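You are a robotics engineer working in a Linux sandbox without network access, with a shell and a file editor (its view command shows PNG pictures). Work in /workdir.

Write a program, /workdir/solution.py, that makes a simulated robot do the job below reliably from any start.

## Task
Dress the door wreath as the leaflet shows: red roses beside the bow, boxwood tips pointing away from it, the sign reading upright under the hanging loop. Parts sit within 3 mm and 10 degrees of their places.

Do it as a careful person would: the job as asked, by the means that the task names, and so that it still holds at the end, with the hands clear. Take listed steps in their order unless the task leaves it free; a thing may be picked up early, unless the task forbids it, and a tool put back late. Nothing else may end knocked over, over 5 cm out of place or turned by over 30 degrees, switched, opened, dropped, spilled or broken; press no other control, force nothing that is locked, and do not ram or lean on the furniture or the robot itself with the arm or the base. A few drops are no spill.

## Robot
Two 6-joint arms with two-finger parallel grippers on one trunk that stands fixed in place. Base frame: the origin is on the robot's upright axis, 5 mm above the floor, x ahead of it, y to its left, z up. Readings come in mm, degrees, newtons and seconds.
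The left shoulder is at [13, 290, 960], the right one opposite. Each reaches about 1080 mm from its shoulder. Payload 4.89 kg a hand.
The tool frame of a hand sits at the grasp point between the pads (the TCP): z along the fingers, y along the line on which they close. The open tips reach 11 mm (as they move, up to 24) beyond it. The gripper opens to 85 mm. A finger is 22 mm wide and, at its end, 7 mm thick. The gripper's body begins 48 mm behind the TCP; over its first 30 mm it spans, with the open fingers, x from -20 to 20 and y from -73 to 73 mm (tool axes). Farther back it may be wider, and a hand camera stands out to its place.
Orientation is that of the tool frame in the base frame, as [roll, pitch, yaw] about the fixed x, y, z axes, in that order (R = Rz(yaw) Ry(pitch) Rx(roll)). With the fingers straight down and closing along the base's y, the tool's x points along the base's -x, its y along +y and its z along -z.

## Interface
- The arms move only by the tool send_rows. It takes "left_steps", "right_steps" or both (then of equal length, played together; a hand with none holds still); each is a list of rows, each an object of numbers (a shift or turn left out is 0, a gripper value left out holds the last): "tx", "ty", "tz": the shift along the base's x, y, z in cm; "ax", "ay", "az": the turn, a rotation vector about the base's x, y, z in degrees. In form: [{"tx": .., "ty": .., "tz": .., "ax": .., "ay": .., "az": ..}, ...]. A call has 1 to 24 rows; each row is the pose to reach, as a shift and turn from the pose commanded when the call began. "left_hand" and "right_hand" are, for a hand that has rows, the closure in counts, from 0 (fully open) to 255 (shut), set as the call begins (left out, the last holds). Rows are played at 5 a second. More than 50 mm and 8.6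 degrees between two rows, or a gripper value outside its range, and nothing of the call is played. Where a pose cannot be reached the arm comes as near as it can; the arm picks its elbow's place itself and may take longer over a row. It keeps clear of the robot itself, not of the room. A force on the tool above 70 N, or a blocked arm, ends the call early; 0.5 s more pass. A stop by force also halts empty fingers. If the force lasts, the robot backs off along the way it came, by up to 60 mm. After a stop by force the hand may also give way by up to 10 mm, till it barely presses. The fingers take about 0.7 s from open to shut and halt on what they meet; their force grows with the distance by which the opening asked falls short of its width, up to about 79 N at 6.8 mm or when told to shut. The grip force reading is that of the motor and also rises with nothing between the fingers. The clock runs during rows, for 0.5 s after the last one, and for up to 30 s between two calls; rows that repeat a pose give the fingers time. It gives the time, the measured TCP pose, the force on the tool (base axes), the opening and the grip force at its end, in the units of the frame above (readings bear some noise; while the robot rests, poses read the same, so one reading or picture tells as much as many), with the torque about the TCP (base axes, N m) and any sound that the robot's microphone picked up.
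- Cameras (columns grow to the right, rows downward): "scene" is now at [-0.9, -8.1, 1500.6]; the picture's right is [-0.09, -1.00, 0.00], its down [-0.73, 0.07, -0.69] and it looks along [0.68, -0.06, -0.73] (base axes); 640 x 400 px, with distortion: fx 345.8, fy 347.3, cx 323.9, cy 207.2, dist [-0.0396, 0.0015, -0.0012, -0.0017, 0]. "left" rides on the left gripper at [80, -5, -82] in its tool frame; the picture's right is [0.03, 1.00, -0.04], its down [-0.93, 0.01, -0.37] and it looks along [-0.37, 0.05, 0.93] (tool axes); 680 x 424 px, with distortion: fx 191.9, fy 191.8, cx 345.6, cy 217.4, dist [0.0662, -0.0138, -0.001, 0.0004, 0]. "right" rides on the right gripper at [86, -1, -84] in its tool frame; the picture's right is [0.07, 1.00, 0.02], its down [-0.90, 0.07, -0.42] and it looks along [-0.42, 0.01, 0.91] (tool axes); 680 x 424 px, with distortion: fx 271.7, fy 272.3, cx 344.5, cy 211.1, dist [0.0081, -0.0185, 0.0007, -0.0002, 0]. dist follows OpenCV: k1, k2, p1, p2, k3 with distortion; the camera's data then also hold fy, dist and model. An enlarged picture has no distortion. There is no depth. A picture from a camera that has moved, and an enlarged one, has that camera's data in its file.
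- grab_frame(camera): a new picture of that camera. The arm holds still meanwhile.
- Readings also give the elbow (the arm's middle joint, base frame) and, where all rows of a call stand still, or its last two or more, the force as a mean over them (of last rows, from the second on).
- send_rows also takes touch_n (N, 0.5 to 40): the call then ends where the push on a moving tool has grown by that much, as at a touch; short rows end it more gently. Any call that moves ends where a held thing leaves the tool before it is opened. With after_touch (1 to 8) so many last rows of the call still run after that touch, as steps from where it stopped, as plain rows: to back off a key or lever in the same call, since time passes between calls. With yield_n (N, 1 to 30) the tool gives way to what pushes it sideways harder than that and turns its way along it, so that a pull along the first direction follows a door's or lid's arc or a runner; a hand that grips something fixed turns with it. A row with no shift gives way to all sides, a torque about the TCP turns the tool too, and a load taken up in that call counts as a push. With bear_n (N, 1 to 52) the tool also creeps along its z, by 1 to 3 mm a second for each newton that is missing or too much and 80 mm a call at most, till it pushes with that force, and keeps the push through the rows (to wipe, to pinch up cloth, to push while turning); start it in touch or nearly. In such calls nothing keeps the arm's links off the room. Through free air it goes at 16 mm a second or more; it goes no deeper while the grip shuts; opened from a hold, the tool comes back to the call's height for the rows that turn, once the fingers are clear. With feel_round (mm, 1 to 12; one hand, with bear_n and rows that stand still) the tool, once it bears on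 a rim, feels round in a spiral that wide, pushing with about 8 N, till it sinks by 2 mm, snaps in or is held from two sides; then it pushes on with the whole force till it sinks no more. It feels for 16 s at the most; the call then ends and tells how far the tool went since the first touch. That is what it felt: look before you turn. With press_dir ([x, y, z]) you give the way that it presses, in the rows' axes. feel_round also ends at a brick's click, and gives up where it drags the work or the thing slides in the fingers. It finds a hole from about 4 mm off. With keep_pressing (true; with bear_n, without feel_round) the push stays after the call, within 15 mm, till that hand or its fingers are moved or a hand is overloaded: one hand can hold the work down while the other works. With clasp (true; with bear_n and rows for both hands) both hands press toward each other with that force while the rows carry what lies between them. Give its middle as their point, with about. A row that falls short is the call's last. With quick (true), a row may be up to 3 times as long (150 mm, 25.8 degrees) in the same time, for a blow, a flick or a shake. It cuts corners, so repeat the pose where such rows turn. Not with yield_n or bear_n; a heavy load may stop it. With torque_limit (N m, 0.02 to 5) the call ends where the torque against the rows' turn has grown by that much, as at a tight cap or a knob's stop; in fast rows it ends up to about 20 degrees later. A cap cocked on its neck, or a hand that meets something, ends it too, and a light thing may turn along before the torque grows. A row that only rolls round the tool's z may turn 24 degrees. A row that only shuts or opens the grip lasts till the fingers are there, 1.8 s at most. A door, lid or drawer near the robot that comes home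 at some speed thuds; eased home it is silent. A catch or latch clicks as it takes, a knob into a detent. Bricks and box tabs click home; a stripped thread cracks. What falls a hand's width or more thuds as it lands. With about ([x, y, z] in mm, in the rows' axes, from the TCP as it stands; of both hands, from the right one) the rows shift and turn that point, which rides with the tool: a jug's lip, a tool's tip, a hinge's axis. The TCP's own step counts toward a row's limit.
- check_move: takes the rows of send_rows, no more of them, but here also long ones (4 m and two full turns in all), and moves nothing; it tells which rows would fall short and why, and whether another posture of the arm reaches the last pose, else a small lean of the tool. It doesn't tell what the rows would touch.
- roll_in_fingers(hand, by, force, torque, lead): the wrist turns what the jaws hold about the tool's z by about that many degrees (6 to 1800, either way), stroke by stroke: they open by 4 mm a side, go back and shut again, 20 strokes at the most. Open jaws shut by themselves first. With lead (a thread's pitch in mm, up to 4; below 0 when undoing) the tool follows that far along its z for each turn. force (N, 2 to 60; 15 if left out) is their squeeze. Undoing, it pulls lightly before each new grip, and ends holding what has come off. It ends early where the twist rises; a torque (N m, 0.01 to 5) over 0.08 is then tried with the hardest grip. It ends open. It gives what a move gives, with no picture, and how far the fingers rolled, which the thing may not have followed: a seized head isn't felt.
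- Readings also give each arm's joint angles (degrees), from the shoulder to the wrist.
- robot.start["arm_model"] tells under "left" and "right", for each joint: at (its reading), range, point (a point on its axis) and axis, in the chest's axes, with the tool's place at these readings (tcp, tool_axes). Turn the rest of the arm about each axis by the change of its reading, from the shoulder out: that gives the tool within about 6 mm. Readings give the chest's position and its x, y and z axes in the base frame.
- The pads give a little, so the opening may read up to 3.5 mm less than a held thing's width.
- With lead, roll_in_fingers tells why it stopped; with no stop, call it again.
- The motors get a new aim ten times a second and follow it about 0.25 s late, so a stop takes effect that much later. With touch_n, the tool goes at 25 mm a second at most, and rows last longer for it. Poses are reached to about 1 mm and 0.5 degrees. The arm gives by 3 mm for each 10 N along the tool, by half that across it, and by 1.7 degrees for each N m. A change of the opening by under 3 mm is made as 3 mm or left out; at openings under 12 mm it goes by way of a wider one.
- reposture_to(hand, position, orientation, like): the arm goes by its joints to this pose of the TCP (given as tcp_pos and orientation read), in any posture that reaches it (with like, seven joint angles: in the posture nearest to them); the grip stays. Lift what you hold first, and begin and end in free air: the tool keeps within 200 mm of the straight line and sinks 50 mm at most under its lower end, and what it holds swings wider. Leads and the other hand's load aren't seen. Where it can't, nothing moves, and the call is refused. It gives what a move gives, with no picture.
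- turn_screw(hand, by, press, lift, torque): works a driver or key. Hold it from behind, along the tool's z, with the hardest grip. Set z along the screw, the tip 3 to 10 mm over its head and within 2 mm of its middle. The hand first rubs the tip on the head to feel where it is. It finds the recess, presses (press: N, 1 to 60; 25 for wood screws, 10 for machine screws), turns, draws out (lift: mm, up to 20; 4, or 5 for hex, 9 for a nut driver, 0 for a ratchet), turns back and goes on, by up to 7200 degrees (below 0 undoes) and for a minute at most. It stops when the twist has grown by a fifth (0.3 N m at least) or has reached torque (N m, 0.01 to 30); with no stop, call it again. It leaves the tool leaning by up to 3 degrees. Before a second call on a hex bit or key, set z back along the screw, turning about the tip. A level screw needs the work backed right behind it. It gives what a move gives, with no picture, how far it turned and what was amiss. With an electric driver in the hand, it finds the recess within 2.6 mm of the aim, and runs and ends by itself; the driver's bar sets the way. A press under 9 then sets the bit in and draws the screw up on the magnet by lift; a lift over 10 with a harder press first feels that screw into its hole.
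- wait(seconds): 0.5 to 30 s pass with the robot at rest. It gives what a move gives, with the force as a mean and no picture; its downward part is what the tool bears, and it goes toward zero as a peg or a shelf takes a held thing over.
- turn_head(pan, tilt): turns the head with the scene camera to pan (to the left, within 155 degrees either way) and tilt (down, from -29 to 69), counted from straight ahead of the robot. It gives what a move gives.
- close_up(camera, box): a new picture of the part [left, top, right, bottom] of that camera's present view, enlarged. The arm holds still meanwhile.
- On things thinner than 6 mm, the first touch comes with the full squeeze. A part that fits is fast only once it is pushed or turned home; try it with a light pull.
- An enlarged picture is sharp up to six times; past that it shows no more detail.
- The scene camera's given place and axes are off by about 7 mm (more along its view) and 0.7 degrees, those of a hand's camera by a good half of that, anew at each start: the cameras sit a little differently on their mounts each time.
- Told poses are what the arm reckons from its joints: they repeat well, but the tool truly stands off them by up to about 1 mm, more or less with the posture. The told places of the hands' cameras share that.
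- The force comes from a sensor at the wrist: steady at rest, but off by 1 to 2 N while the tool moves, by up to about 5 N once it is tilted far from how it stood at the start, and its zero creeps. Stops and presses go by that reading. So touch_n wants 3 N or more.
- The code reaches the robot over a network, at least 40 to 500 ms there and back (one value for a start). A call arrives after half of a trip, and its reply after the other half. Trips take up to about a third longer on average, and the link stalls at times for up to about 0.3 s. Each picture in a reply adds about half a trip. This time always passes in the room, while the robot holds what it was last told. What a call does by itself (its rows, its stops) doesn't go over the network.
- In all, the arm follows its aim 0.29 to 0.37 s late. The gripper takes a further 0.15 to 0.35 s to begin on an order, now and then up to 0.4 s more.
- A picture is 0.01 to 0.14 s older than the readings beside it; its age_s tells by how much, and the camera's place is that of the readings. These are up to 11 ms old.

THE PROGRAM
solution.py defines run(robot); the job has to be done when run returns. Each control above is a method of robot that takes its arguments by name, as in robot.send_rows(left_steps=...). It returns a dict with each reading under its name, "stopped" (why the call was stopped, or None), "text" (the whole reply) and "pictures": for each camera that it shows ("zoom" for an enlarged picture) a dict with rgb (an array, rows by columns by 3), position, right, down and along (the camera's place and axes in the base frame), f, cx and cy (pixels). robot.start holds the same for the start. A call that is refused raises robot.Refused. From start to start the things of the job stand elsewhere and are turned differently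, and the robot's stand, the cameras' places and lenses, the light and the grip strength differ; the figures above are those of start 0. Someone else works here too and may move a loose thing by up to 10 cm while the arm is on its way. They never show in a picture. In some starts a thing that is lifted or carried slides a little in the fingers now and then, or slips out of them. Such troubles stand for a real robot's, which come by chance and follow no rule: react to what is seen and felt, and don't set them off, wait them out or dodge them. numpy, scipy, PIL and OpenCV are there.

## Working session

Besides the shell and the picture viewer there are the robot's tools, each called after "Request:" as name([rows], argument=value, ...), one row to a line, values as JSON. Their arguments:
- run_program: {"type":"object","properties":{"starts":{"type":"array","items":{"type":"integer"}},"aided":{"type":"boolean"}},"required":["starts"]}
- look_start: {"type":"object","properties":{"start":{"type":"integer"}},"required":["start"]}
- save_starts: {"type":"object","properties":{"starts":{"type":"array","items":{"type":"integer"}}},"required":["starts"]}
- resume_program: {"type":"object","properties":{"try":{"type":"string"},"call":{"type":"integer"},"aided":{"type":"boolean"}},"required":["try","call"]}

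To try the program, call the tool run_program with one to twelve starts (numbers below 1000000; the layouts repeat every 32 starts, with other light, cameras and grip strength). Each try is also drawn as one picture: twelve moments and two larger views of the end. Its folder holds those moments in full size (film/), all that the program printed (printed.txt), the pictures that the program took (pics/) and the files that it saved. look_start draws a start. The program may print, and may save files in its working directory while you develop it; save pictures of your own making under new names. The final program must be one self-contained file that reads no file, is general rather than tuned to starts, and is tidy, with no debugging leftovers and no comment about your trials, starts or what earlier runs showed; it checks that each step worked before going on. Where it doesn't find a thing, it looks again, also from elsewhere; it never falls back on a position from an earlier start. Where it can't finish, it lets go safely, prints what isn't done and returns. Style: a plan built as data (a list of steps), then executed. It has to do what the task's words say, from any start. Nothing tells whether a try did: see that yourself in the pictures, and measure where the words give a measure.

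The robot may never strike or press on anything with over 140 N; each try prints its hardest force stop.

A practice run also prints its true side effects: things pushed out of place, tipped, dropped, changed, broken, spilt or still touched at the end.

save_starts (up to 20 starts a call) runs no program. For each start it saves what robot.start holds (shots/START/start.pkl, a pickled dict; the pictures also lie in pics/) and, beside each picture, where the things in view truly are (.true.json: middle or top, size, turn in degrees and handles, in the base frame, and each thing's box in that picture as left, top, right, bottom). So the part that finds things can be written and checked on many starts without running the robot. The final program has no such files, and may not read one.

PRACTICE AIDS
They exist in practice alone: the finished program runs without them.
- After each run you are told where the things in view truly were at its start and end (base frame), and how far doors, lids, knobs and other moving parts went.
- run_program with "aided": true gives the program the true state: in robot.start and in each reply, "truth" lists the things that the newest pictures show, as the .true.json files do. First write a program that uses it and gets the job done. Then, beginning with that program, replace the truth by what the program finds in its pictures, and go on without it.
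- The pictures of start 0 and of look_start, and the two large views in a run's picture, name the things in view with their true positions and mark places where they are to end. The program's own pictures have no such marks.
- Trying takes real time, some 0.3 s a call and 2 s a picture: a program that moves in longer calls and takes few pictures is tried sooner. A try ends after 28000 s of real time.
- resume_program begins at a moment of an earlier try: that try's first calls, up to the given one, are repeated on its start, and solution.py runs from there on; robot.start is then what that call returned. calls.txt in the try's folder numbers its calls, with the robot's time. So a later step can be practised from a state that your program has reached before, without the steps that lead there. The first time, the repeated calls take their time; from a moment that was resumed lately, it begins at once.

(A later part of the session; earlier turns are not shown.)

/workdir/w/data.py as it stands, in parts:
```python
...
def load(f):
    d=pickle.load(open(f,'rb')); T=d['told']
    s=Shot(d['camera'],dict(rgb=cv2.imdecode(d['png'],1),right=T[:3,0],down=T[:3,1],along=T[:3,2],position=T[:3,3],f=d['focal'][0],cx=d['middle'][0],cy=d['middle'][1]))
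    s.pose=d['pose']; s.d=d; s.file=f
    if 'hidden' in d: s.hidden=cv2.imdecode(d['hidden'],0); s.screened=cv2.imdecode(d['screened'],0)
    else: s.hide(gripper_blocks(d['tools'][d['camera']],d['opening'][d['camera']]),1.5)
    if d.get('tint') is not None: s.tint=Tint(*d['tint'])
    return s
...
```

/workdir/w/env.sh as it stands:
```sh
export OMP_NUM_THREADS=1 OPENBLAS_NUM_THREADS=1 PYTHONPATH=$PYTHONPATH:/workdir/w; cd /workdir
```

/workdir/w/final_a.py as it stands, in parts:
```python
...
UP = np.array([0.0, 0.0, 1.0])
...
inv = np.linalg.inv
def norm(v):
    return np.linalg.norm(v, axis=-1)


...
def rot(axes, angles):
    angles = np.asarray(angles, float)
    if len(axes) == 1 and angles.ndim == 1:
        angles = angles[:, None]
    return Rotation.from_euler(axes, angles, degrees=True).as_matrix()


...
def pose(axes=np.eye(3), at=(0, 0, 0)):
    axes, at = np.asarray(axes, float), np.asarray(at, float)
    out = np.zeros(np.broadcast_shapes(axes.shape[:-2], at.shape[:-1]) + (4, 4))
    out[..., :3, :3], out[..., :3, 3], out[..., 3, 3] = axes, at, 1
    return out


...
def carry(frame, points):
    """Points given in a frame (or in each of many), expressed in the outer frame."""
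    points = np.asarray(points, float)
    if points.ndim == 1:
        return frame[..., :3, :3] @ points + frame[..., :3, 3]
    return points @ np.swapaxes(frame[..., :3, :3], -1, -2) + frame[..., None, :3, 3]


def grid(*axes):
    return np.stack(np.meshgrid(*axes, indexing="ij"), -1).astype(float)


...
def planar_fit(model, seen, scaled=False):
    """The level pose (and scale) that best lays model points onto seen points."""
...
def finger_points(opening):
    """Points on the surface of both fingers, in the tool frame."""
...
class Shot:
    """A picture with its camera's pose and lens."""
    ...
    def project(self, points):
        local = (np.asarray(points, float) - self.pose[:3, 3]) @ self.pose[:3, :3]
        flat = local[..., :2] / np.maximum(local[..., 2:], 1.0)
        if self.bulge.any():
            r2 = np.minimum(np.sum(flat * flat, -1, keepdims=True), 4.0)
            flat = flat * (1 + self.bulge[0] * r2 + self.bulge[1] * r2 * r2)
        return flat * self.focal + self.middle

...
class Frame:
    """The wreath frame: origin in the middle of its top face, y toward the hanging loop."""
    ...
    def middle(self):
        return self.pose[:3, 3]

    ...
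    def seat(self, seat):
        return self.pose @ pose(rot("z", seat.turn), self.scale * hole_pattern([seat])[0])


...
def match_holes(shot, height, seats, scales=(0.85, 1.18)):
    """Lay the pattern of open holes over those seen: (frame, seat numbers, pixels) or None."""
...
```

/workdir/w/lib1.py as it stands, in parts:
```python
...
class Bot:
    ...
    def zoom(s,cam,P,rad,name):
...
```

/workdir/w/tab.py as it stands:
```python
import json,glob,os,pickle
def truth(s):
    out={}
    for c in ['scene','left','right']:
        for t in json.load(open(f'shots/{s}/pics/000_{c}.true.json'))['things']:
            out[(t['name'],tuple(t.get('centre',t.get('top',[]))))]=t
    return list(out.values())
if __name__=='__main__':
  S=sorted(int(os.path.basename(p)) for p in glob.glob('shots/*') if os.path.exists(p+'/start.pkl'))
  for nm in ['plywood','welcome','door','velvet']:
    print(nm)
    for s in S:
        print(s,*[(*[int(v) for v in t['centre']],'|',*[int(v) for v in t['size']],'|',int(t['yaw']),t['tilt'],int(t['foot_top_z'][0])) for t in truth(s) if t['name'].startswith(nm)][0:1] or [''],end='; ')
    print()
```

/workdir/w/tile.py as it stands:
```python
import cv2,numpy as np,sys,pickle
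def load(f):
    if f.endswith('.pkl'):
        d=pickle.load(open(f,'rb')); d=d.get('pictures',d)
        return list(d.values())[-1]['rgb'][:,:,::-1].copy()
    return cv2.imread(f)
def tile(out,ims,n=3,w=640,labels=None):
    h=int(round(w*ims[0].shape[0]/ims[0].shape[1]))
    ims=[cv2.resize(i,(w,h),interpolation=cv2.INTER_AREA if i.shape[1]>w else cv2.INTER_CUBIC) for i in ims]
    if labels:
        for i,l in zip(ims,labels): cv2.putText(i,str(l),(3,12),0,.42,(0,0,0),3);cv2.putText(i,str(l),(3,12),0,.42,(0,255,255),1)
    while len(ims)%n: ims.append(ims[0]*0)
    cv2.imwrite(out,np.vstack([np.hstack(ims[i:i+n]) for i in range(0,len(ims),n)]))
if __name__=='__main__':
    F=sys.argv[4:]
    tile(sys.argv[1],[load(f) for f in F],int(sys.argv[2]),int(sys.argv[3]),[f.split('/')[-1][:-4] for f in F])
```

View /workdir/runs/020_start720277/film.png

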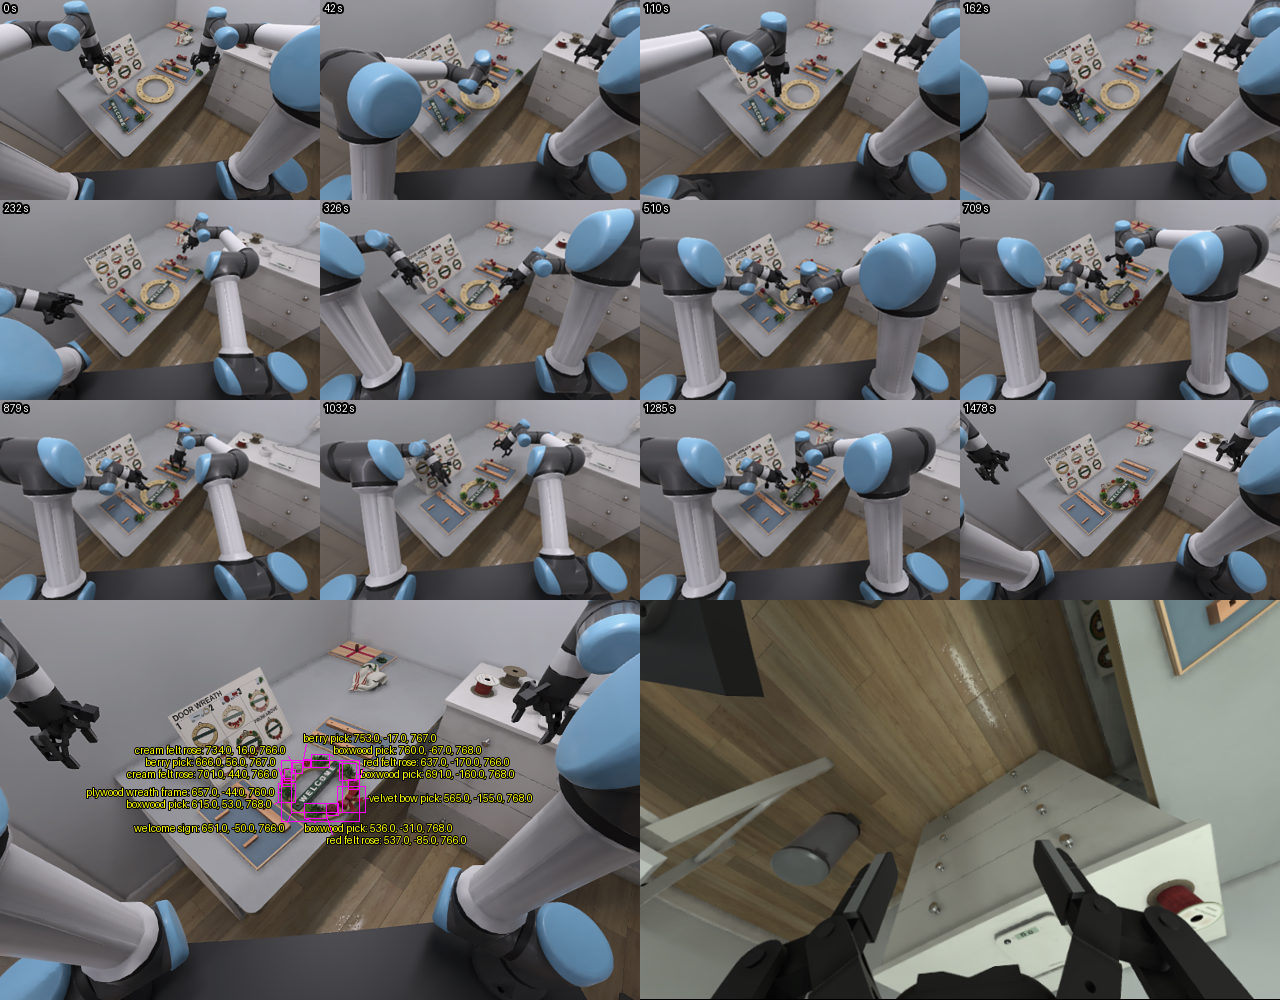

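```bash
. /workdir/w/env.sh; cat > w/t_when.py <<'E'
import sys,json
from data import *
run='/workdir/runs/'+sys.argv[1]; top=float(sys.argv[2]); T={int(l.split()[0]):l.split()[1] for l in open(run+'/calls.txt') if l[0].isdigit()}
out=[]
for f in sorted(glob.glob(run+'/pics/*zoom.json'))[:int(sys.argv[3])]:
    d=json.load(open(f)); d['rgb']=cv2.imread(f[:-4]+'png')[...,::-1]; s=Shot('left',d); m=match_holes(s,top,HOLES,(0.75,1.3)); n=int(f.split('/')[-1][:3])
    out.append('%d t%s camz%d %s'%(n,T.get(n),s.pose[2,3]-top,m and m[0].middle[:2].round().astype(int)))
print(' | '.join(out))
E
python3 w/t_when.py 020_start720277 762 28; echo; python3 w/t_when.py 020_start843648 752 40
```

```text
2 t3.9 camz393 [702 -30] | 5 t8.9 camz424 [702 -29] | 7 t12.8 camz443 [702 -30] | 10 t17.5 camz330 [703 -30] | 12 t21.4 camz173 [703 -28] | 15 t30.1 camz154 [649 -59] | 17 t34.2 camz166 [647 -58] | 20 t41.6 camz181 [649 -59] | 24 t50.3 camz346 [649 -59] | 27 t55.0 camz175 [648 -58] | 29 t63.0 camz162 [648 -57] | 32 t67.8 camz186 [648 -59] | 34 t71.6 camz183 [649 -60] | 38 t80.9 camz369 [649 -61] | 41 t89.1 camz169 [650 -59] | 43 t93.6 camz153 [649 -59] | 46 t102.2 camz170 [647 -58] | 48 t106.5 camz182 [649 -60] | 52 t115.1 camz345 [649 -59] | 55 t119.2 camz166 [648 -58] | 57 t123.5 camz170 [648 -57] | 60 t131.4 camz183 [648 -59] | 62 t136.4 camz187 [649 -59] | 65 t145.3 camz380 [647 -56] | 67 t149.0 camz269 None | 70 t154.7 camz378 None | 72 t157.6 camz282 None | 75 t167.2 camz285 None

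2 t3.5 camz402 [ 760 -133] | 5 t7.9 camz434 [ 760 -133] | 7 t11.3 camz452 [ 760 -132] | 10 t15.6 camz346 [ 763 -133] | 12 t19.1 camz182 [ 767 -126] | 15 t27.7 camz165 [ 812 -108] | 17 t31.7 camz180 [ 802 -104] | 20 t38.0 camz198 [ 808 -110] | 24 t46.0 camz333 [ 804 -105] | 27 t50.4 camz184 [ 807 -108] | 29 t58.8 camz156 [ 804 -106] | 32 t63.2 camz182 [ 806 -101] | 34 t66.8 camz194 [ 804 -105] | 38 t75.6 camz342 [ 807 -109] | 41 t83.8 camz198 [ 812 -102] | 43 t87.2 camz168 [ 810 -108] | 46 t95.2 camz182 [ 802 -105] | 48 t99.0 camz195 [ 808 -109] | 51 t102.6 camz340 [ 804 -106] | 55 t109.8 camz181 [ 808 -107] | 57 t112.9 camz179 [ 804 -106] | 60 t119.6 camz182 [ 806 -100] | 62 t123.5 camz197 [ 803 -105] | 65 t131.6 camz380 [ 803 -101] | 67 t134.8 camz290 None | 70 t140.1 camz380 [ 801 -101] | 72 t142.8 camz309 None | 75 t149.0 camz269 None | 77 t152.1 camz200 None | 80 t157.8 camz198 None | 83 t163.0 camz147 None | 91 t176.6 camz161 None | 94 t182.1 camz221 [ 803 -108] | 104 t198.7 camz236 [ 800 -101] | 107 t211.8 camz231 [ 801 -105] | 109 t213.6 camz239 [ 801 -105] | 111 t217.4 camz364 [ 801 -103] | 114 t222.4 camz388 [ 804 -100] | 116 t226.1 camz296 None | 118 t232.1 camz383 [801 -98]
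```

```bash
. /workdir/w/env.sh; cat > w/judge.py <<'E'
import sys,json
from data import *
BOX=dict(red=(0,0,3),cream=(0,0,3),berry=(0,0,4.7),boxwood=(1.5,0,5.5),bow=(0,-14,5),sign=(0,0,3.9))
K=['boxwood']*4+['red']*2+['cream']*2+['berry']*2+['bow','sign']
for line in open(sys.argv[1]):
    name,rest=line.split(':'); F,*P=[np.array(p.split(),float) for p in rest.split(';')]
    nominal=np.array([carry(Frame(np.eye(4),1).seat(s),BOX[s.kind]) for s in (SIGN_SEAT,*HOLES)]); S=(SIGN_SEAT,*HOLES)
    rough=carry(pose(rot('z',F[3]),F[:3]),nominal-(0,16,-3))
    idx=[min((i for i in range(12) if S[i].kind==k),key=lambda i:norm(rough[i,:2]-p[:2])) for k,p in zip(K,P)]
    seen=np.array([p[:3] for p in P]); W,k=planar_fit(nominal[idx],seen,True)
    e=seen-carry(W,k*nominal[idx]); dz=seen[:,2]-F[2]-nominal[idx,2]-2.7
    yaw=[(p[3]-F[3]-S[i].turn+180)%360-180 for p,i in zip(P,idx) if len(p)>3]
    print(name,'seats',len(set(idx)),'xy %.1f z %.1f yaw %.1f'%(norm(e[:,:2]).max(),abs(dz).max(),np.abs(yaw).max()),'frame centre',carry(inv(W),F[:3])[:2]/k)
E
cat > w/end020.txt <<'E'
734757:778 -118 766 -44;658 -97 775 76;879 -149 775 80;805 -238 775 22;742 -19 775 12;655 -152 772;750 -242 772;828 -35 772;859 -64 772;876 -98 774;794 -20 774;679 -224 774 -41;772 -124 773 -44
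845519:772 17 747 -41;871 -8 756 83;732 112 756 16;803 -97 756 21;654 32 756 77;751 -105 753;654 -21 753;817 101 753;848 75 753;866 42 755;782 114 755;680 -90 755 -39;766 11 754 -41
765592:700 38 748 -56;793 -13 757 71;586 84 757 63;686 143 757 1;701 -84 757 9;572 31 754;646 -78 754;792 74 754;767 110 754;736 132 756;800 38 756;580 -44 757 -55;692 34 755 -56
279688:693 -186 749 -33;793 -196 757 89;577 -188 757 86;739 -292 757 28;642 -99 757 22;584 -239 754;689 -307 754;726 -98 754;759 -120 754;690 -90 756;781 -149 756;619 -301 756 -33;688 -193 755 -33
696353:712 -95 755 -40;597 -83 764 77;810 -118 764 83;672 -3 764 17;745 -206 764 23;598 -135 761;695 -215 761;754 -12 761;785 -38 761;721 0 763;804 -69 763;625 -201 763 -38;706 -102 762 -40
843648:817 -93 750 -48;705 -64 758 67;833 -208 758 19;910 -130 758 75;791 4 758 8;698 -116 756;781 -209 756;898 -48 756;871 -18 756;840 -1 757;911 -82 757;714 -185 758 -48;810 -99 756 -48
640964:700 -184 751 -64;701 -79 759 -7;785 -247 759 61;595 -124 759 55;685 -305 759 -1;574 -174 757;632 -291 757;795 -161 757;776 -123 757;749 -97 758;799 -199 758;572 -249 759 -61;693 -189 757 -63
720277:657 -44 760 -40;760 -67 768 83;615 53 768 15;691 -160 768 23;536 -31 768 77;537 -85 766;637 -170 766;734 16 766;701 44 766;753 -17 767;666 56 767;565 -155 768 -39;651 -50 766 -40
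93682:478 -451 748 -84;420 -562 757 -20;516 -350 757 -26;537 -542 757 40;398 -355 757 34;374 -530 755;359 -396 755;578 -463 755;574 -419 755;556 -384 756;568 -501 756;331 -467 757 -84;469 -452 755 -84
886590:728 7 758 -37;605 13 767 82;681 102 767 20;833 -12 767 89;769 -110 767 25;716 -121 764;609 -42 764;769 97 764;803 72 764;732 108 766;824 39 766;641 -111 766 -35;722 0 765 -37
446603:687 -46 750 -44;653 49 758 16;572 -26 758 75;784 -75 758 81;713 -160 758 21;570 -78 756;661 -165 756;765 6 756;735 35 756;781 -26 757;701 48 757;592 -147 758 -41;681 -52 756 -44
353162:692 1 747 -31;739 -102 755 31;640 84 755 23;789 -7 755 90;579 -4 755 85;691 -116 752;587 -53 752;722 87 752;755 66 752;686 94 754;776 39 754;622 -113 754 -31;688 -6 753 -31
E
python3 w/judge.py w/end020.txt
cat > w/ends.py <<'E'
import sys,json
from data import *
ims=[]
for line in open(sys.argv[2]):
    name,rest=line.split(':'); F=np.array(rest.split(';')[0].split(),float); best=None
    for f in sorted(glob.glob('/workdir/runs/%s_start%s/pics/*zoom.json'%(sys.argv[1],name)),key=lambda f:int(f.split('/')[-1].split('_')[0]))[-4:]:
        d=json.load(open(f))
        if best is None or d['along'][2]<best[0]['along'][2]: best=d,f
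    d,f=best; d['rgb']=cv2.imread(f[:-4]+'png'); s=Shot('left',d); st=np.linspace(-175,175,300)
    P=carry(pose(rot('z',F[3]),F[:3]+10*UP),grid(st,-st-15,[0])[:,:,0].transpose(1,0,2)); uv=s.project(P).astype(np.float32)
    im=cv2.remap(s.rgb,uv[...,0],uv[...,1],1); cv2.putText(im,name,(3,14),0,.5,(0,255,255),1); ims.append(im)
while len(ims)%4: ims.append(0*ims[0])
cv2.imwrite('/workdir/w/ends.png',np.vstack([np.hstack(ims[i:i+4]) for i in range(0,len(ims),4)]))
E
python3 w/ends.py 020 w/end020.txt
python3 - <<'E'
import json
from data import *
for run,table in (('720277',751),('843648',741)):
    for n in (12,15):
        d=json.load(open(f'/workdir/runs/020_start{run}/pics/{n:03d}_zoom.json')); C=pose(np.column_stack([d['right'],d['down'],d['along']]),d['position'])
        M=pose(np.column_stack([[.05,1,0],[-.915,.04,-.395],[-.395,.03,.92]]),[83,-3,-83])
        print(run,n,'lowest fingertip above table',round(carry(C@inv(M),finger_points(85))[:,2].min()-table))
E
```

```text
734757 seats 12 xy 1.1 z 0.8 yaw 3.5 frame centre [-0.3 15.8]
845519 seats 12 xy 0.8 z 0.8 yaw 2.0 frame centre [ 0.4 15.5]
765592 seats 12 xy 1.2 z 1.3 yaw 3.5 frame centre [ 0.3 15.6]
279688 seats 12 xy 0.9 z 0.7 yaw 1.5 frame centre [ 0.2 15.2]
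696353 seats 12 xy 1.0 z 0.8 yaw 2.0 frame centre [-0.2 15.5]
843648 seats 12 xy 0.8 z 0.6 yaw 4.5 frame centre [-0.2 15.9]
640964 seats 12 xy 0.8 z 0.6 yaw 3.0 frame centre [-0.6 15.3]
720277 seats 12 xy 1.0 z 0.6 yaw 1.5 frame centre [ 0.4 15.3]
93682 seats 12 xy 0.8 z 1.3 yaw 1.5 frame centre [-0.2 15.4]
886590 seats 12 xy 1.0 z 0.8 yaw 2.5 frame centre [-0.3 15.7]
446603 seats 12 xy 0.8 z 0.6 yaw 3.5 frame centre [-0.1 15.5]
353162 seats 12 xy 0.9 z 0.7 yaw 2.5 frame centre [ 0.3 15.6]
720277 12 lowest fingertip above table 99
720277 15 lowest fingertip above table 65
843648 12 lowest fingertip above table 122
843648 15 lowest fingertip above table 74
```

View /workdir/w/ends.png

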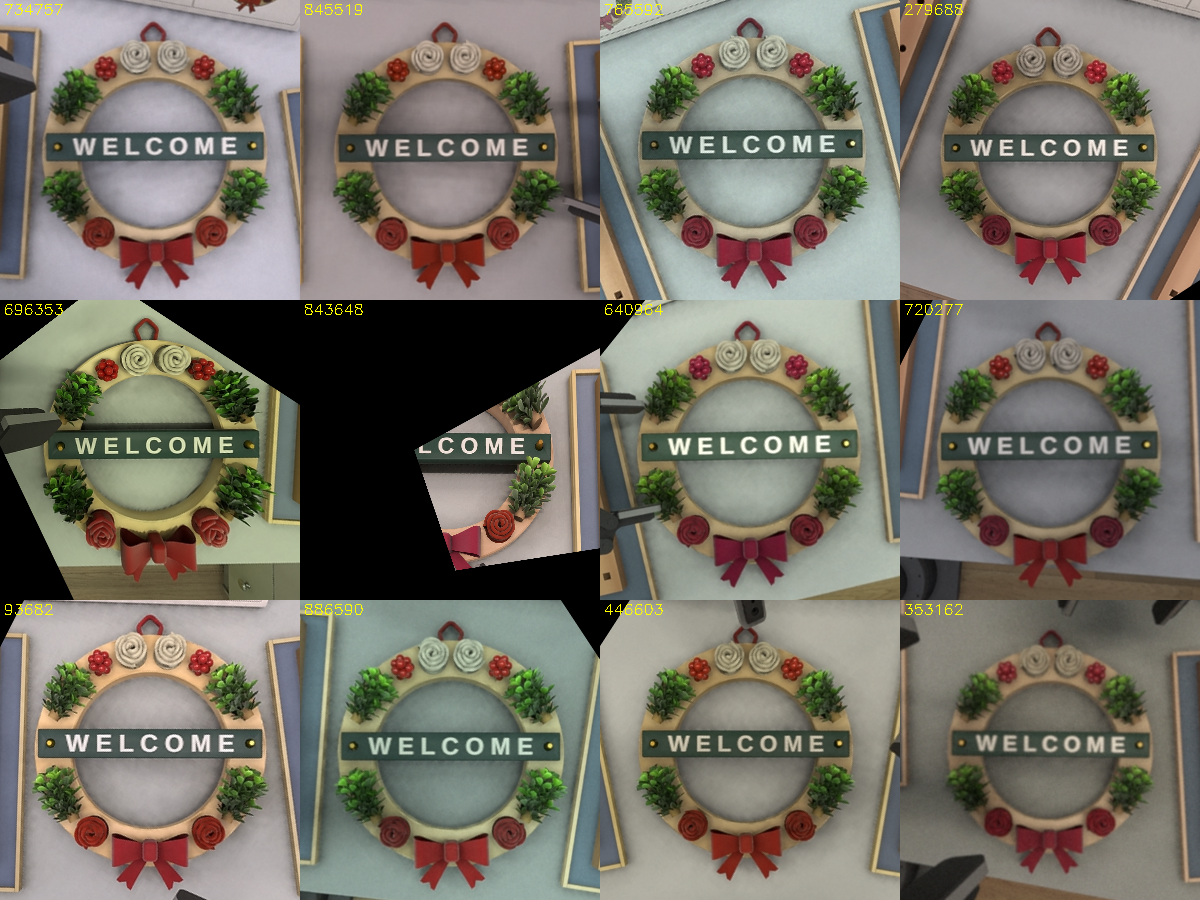

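```bash
. /workdir/w/env.sh; cat runs/020_*/calls.txt | awk '{$1="";$2="";print}' | sort | uniq -c | sort -rn | head; python3 - <<'E'
import json
from data import *
ims=[]
for run in sorted(glob.glob('/workdir/runs/020_*')):
    F=sorted(glob.glob(run+'/pics/*zoom.json'),key=lambda f:int(f.split('/')[-1].split('_')[0]))
    ims.append(cv2.resize(cv2.imread(F[1][:-4]+'png')[30:330,140:560],(420,300)))
    D=[json.load(open(f)) for f in F]
    # S: high overview picture, m: level side view of a held part, .: other
    print(run[-11:],''.join('m' if abs(d['along'][2])<0.25 else 'S' if d['position'][2]>1065 else '.' for d in D[13:]))
cv2.imwrite('w/a.png',np.vstack([np.hstack(ims[i:i+3]) for i in range(0,12,3)]))
E
```

```text
   4951   s send_rows
   2649   s close_up
    336   s wait
start279688 S.S..........SS.S.......................................SSSS........................................................................................................................................S...
start353162 S.S..........SS.S......mmmmm..........mmmmm..........mmmmm..........mmmmm..........mmmmm..........mmmmm..........mmmmm..........mmmmm..........mmmmm..........mmmmm..........mmmmm.....S...
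start446603 S.S..........SS.S......mmmmm..........mmmmm.........................................mmmmm..........mmmmm..........mmmmm..........mmmmm..........mmmmm..........mmmmm.........................mmmmm.....S...
start640964 S.S..........SS.S.......................................SSSS........................................................................................................................................S...
start696353 S.S..........SS.S....................................mmmmm..........mmmmm..........mmmmm..............................mmmmm.........................mmmmm....................mmmmm.....S............mmmmm.....S......
start720277 S....S....S.S..........SS.S.............SS.S......mmmmm.........................................................................................mmmmm.....................................................................S...
start734757 S.S..............SS.SS.......................................................................................mmmmm..........................................................................................S...
start765592 S.S..........SS.S...........................................................................................................................................................................S...
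start843648 S....S....S.S..........SS.S.......................................................................................................................SS.S................................SS.S.............................................................................S......
start845519 S.S..........SS.S......................................................................................................................................................................................S...
start886590 S.S..........SS.SS....................................................................................................................................................................................S...
_start93682 ......S.S..........SS.S......................................................................................................................................................................S...
```

View /workdir/w/a.png

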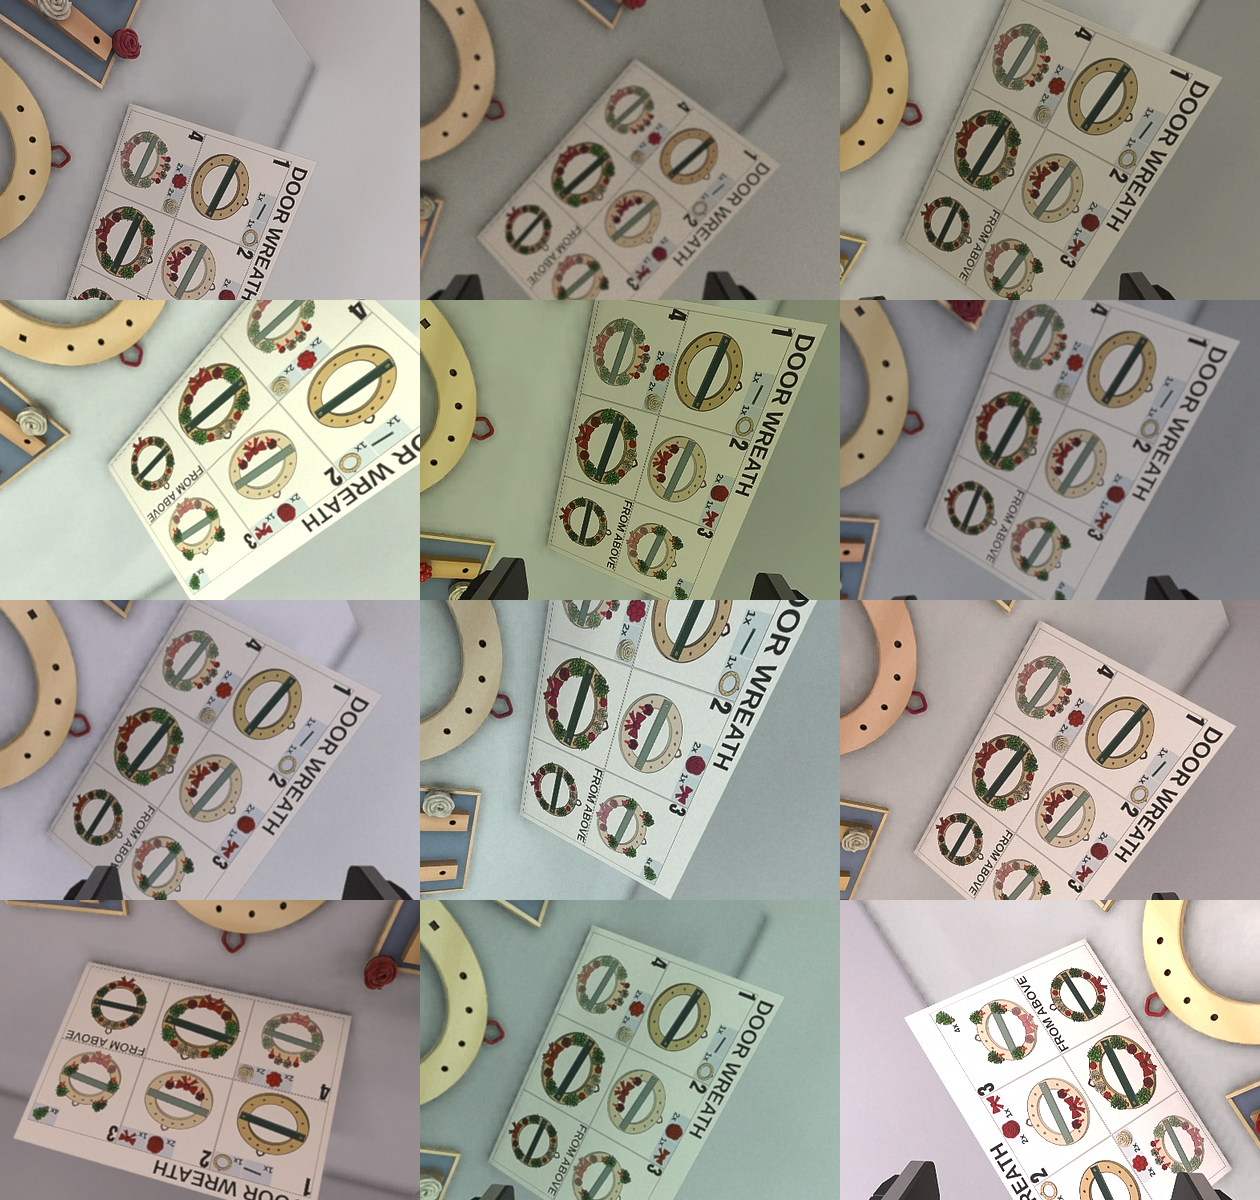

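```bash
. /workdir/w/env.sh; cd /workdir; cmp solution.py w/final_a.py && echo identical; wc -l solution.py; python -c "import ast;ast.parse(open('solution.py').read());print('parses')"; grep -nE "open\(|truth|pickle|imwrite|np\.(load|save)" solution.py; grep -n -A22 "^PLAN" solution.py
```

```text
identical
2279 solution.py
parses
50:PLAN = [
51-    {"do": "find_frame", "says": "find the wreath frame"},
52-    {"do": "find_leaflet", "says": "find the leaflet's stand"},
53-    {"do": "calibrate", "says": "calibrate the hand cameras"},
54-    {"do": "fit_parts", "says": "put the sign on its pegs", "seats": [
55-        Seat("sign", "sign", 90.0, radius=PEG_Y)]},
56-    {"do": "survey", "says": "look over the loose parts"},
57-    {"do": "fit_parts", "says": "fit the bow", "seats": [
58-        Seat("bow", "bow", 270.0)]},
59-    {"do": "fit_parts", "says": "fit the red roses beside the bow", "seats": [
60-        Seat("left red rose", "red", 234.65),
61-        Seat("right red rose", "red", 305.35)]},
62-    {"do": "fit_parts", "says": "fit the boxwood, tips away from the bow", "seats": [
63-        Seat("lower left boxwood", "boxwood", 207.5, 117.5),
64-        Seat("lower right boxwood", "boxwood", 332.5, 62.5),
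65-        Seat("upper left boxwood", "boxwood", 146.5, 56.5),
66-        Seat("upper right boxwood", "boxwood", 33.5, 123.5)]},
67-    {"do": "fit_parts", "says": "fit the berries", "seats": [
68-        Seat("left berries", "berry", 120.0),
69-        Seat("right berries", "berry", 60.0)]},
70-    {"do": "fit_parts", "says": "fit the cream roses by the loop", "seats": [
71-        Seat("left cream rose", "cream", 100.7),
72-        Seat("right cream rose", "cream", 79.3)]},
```

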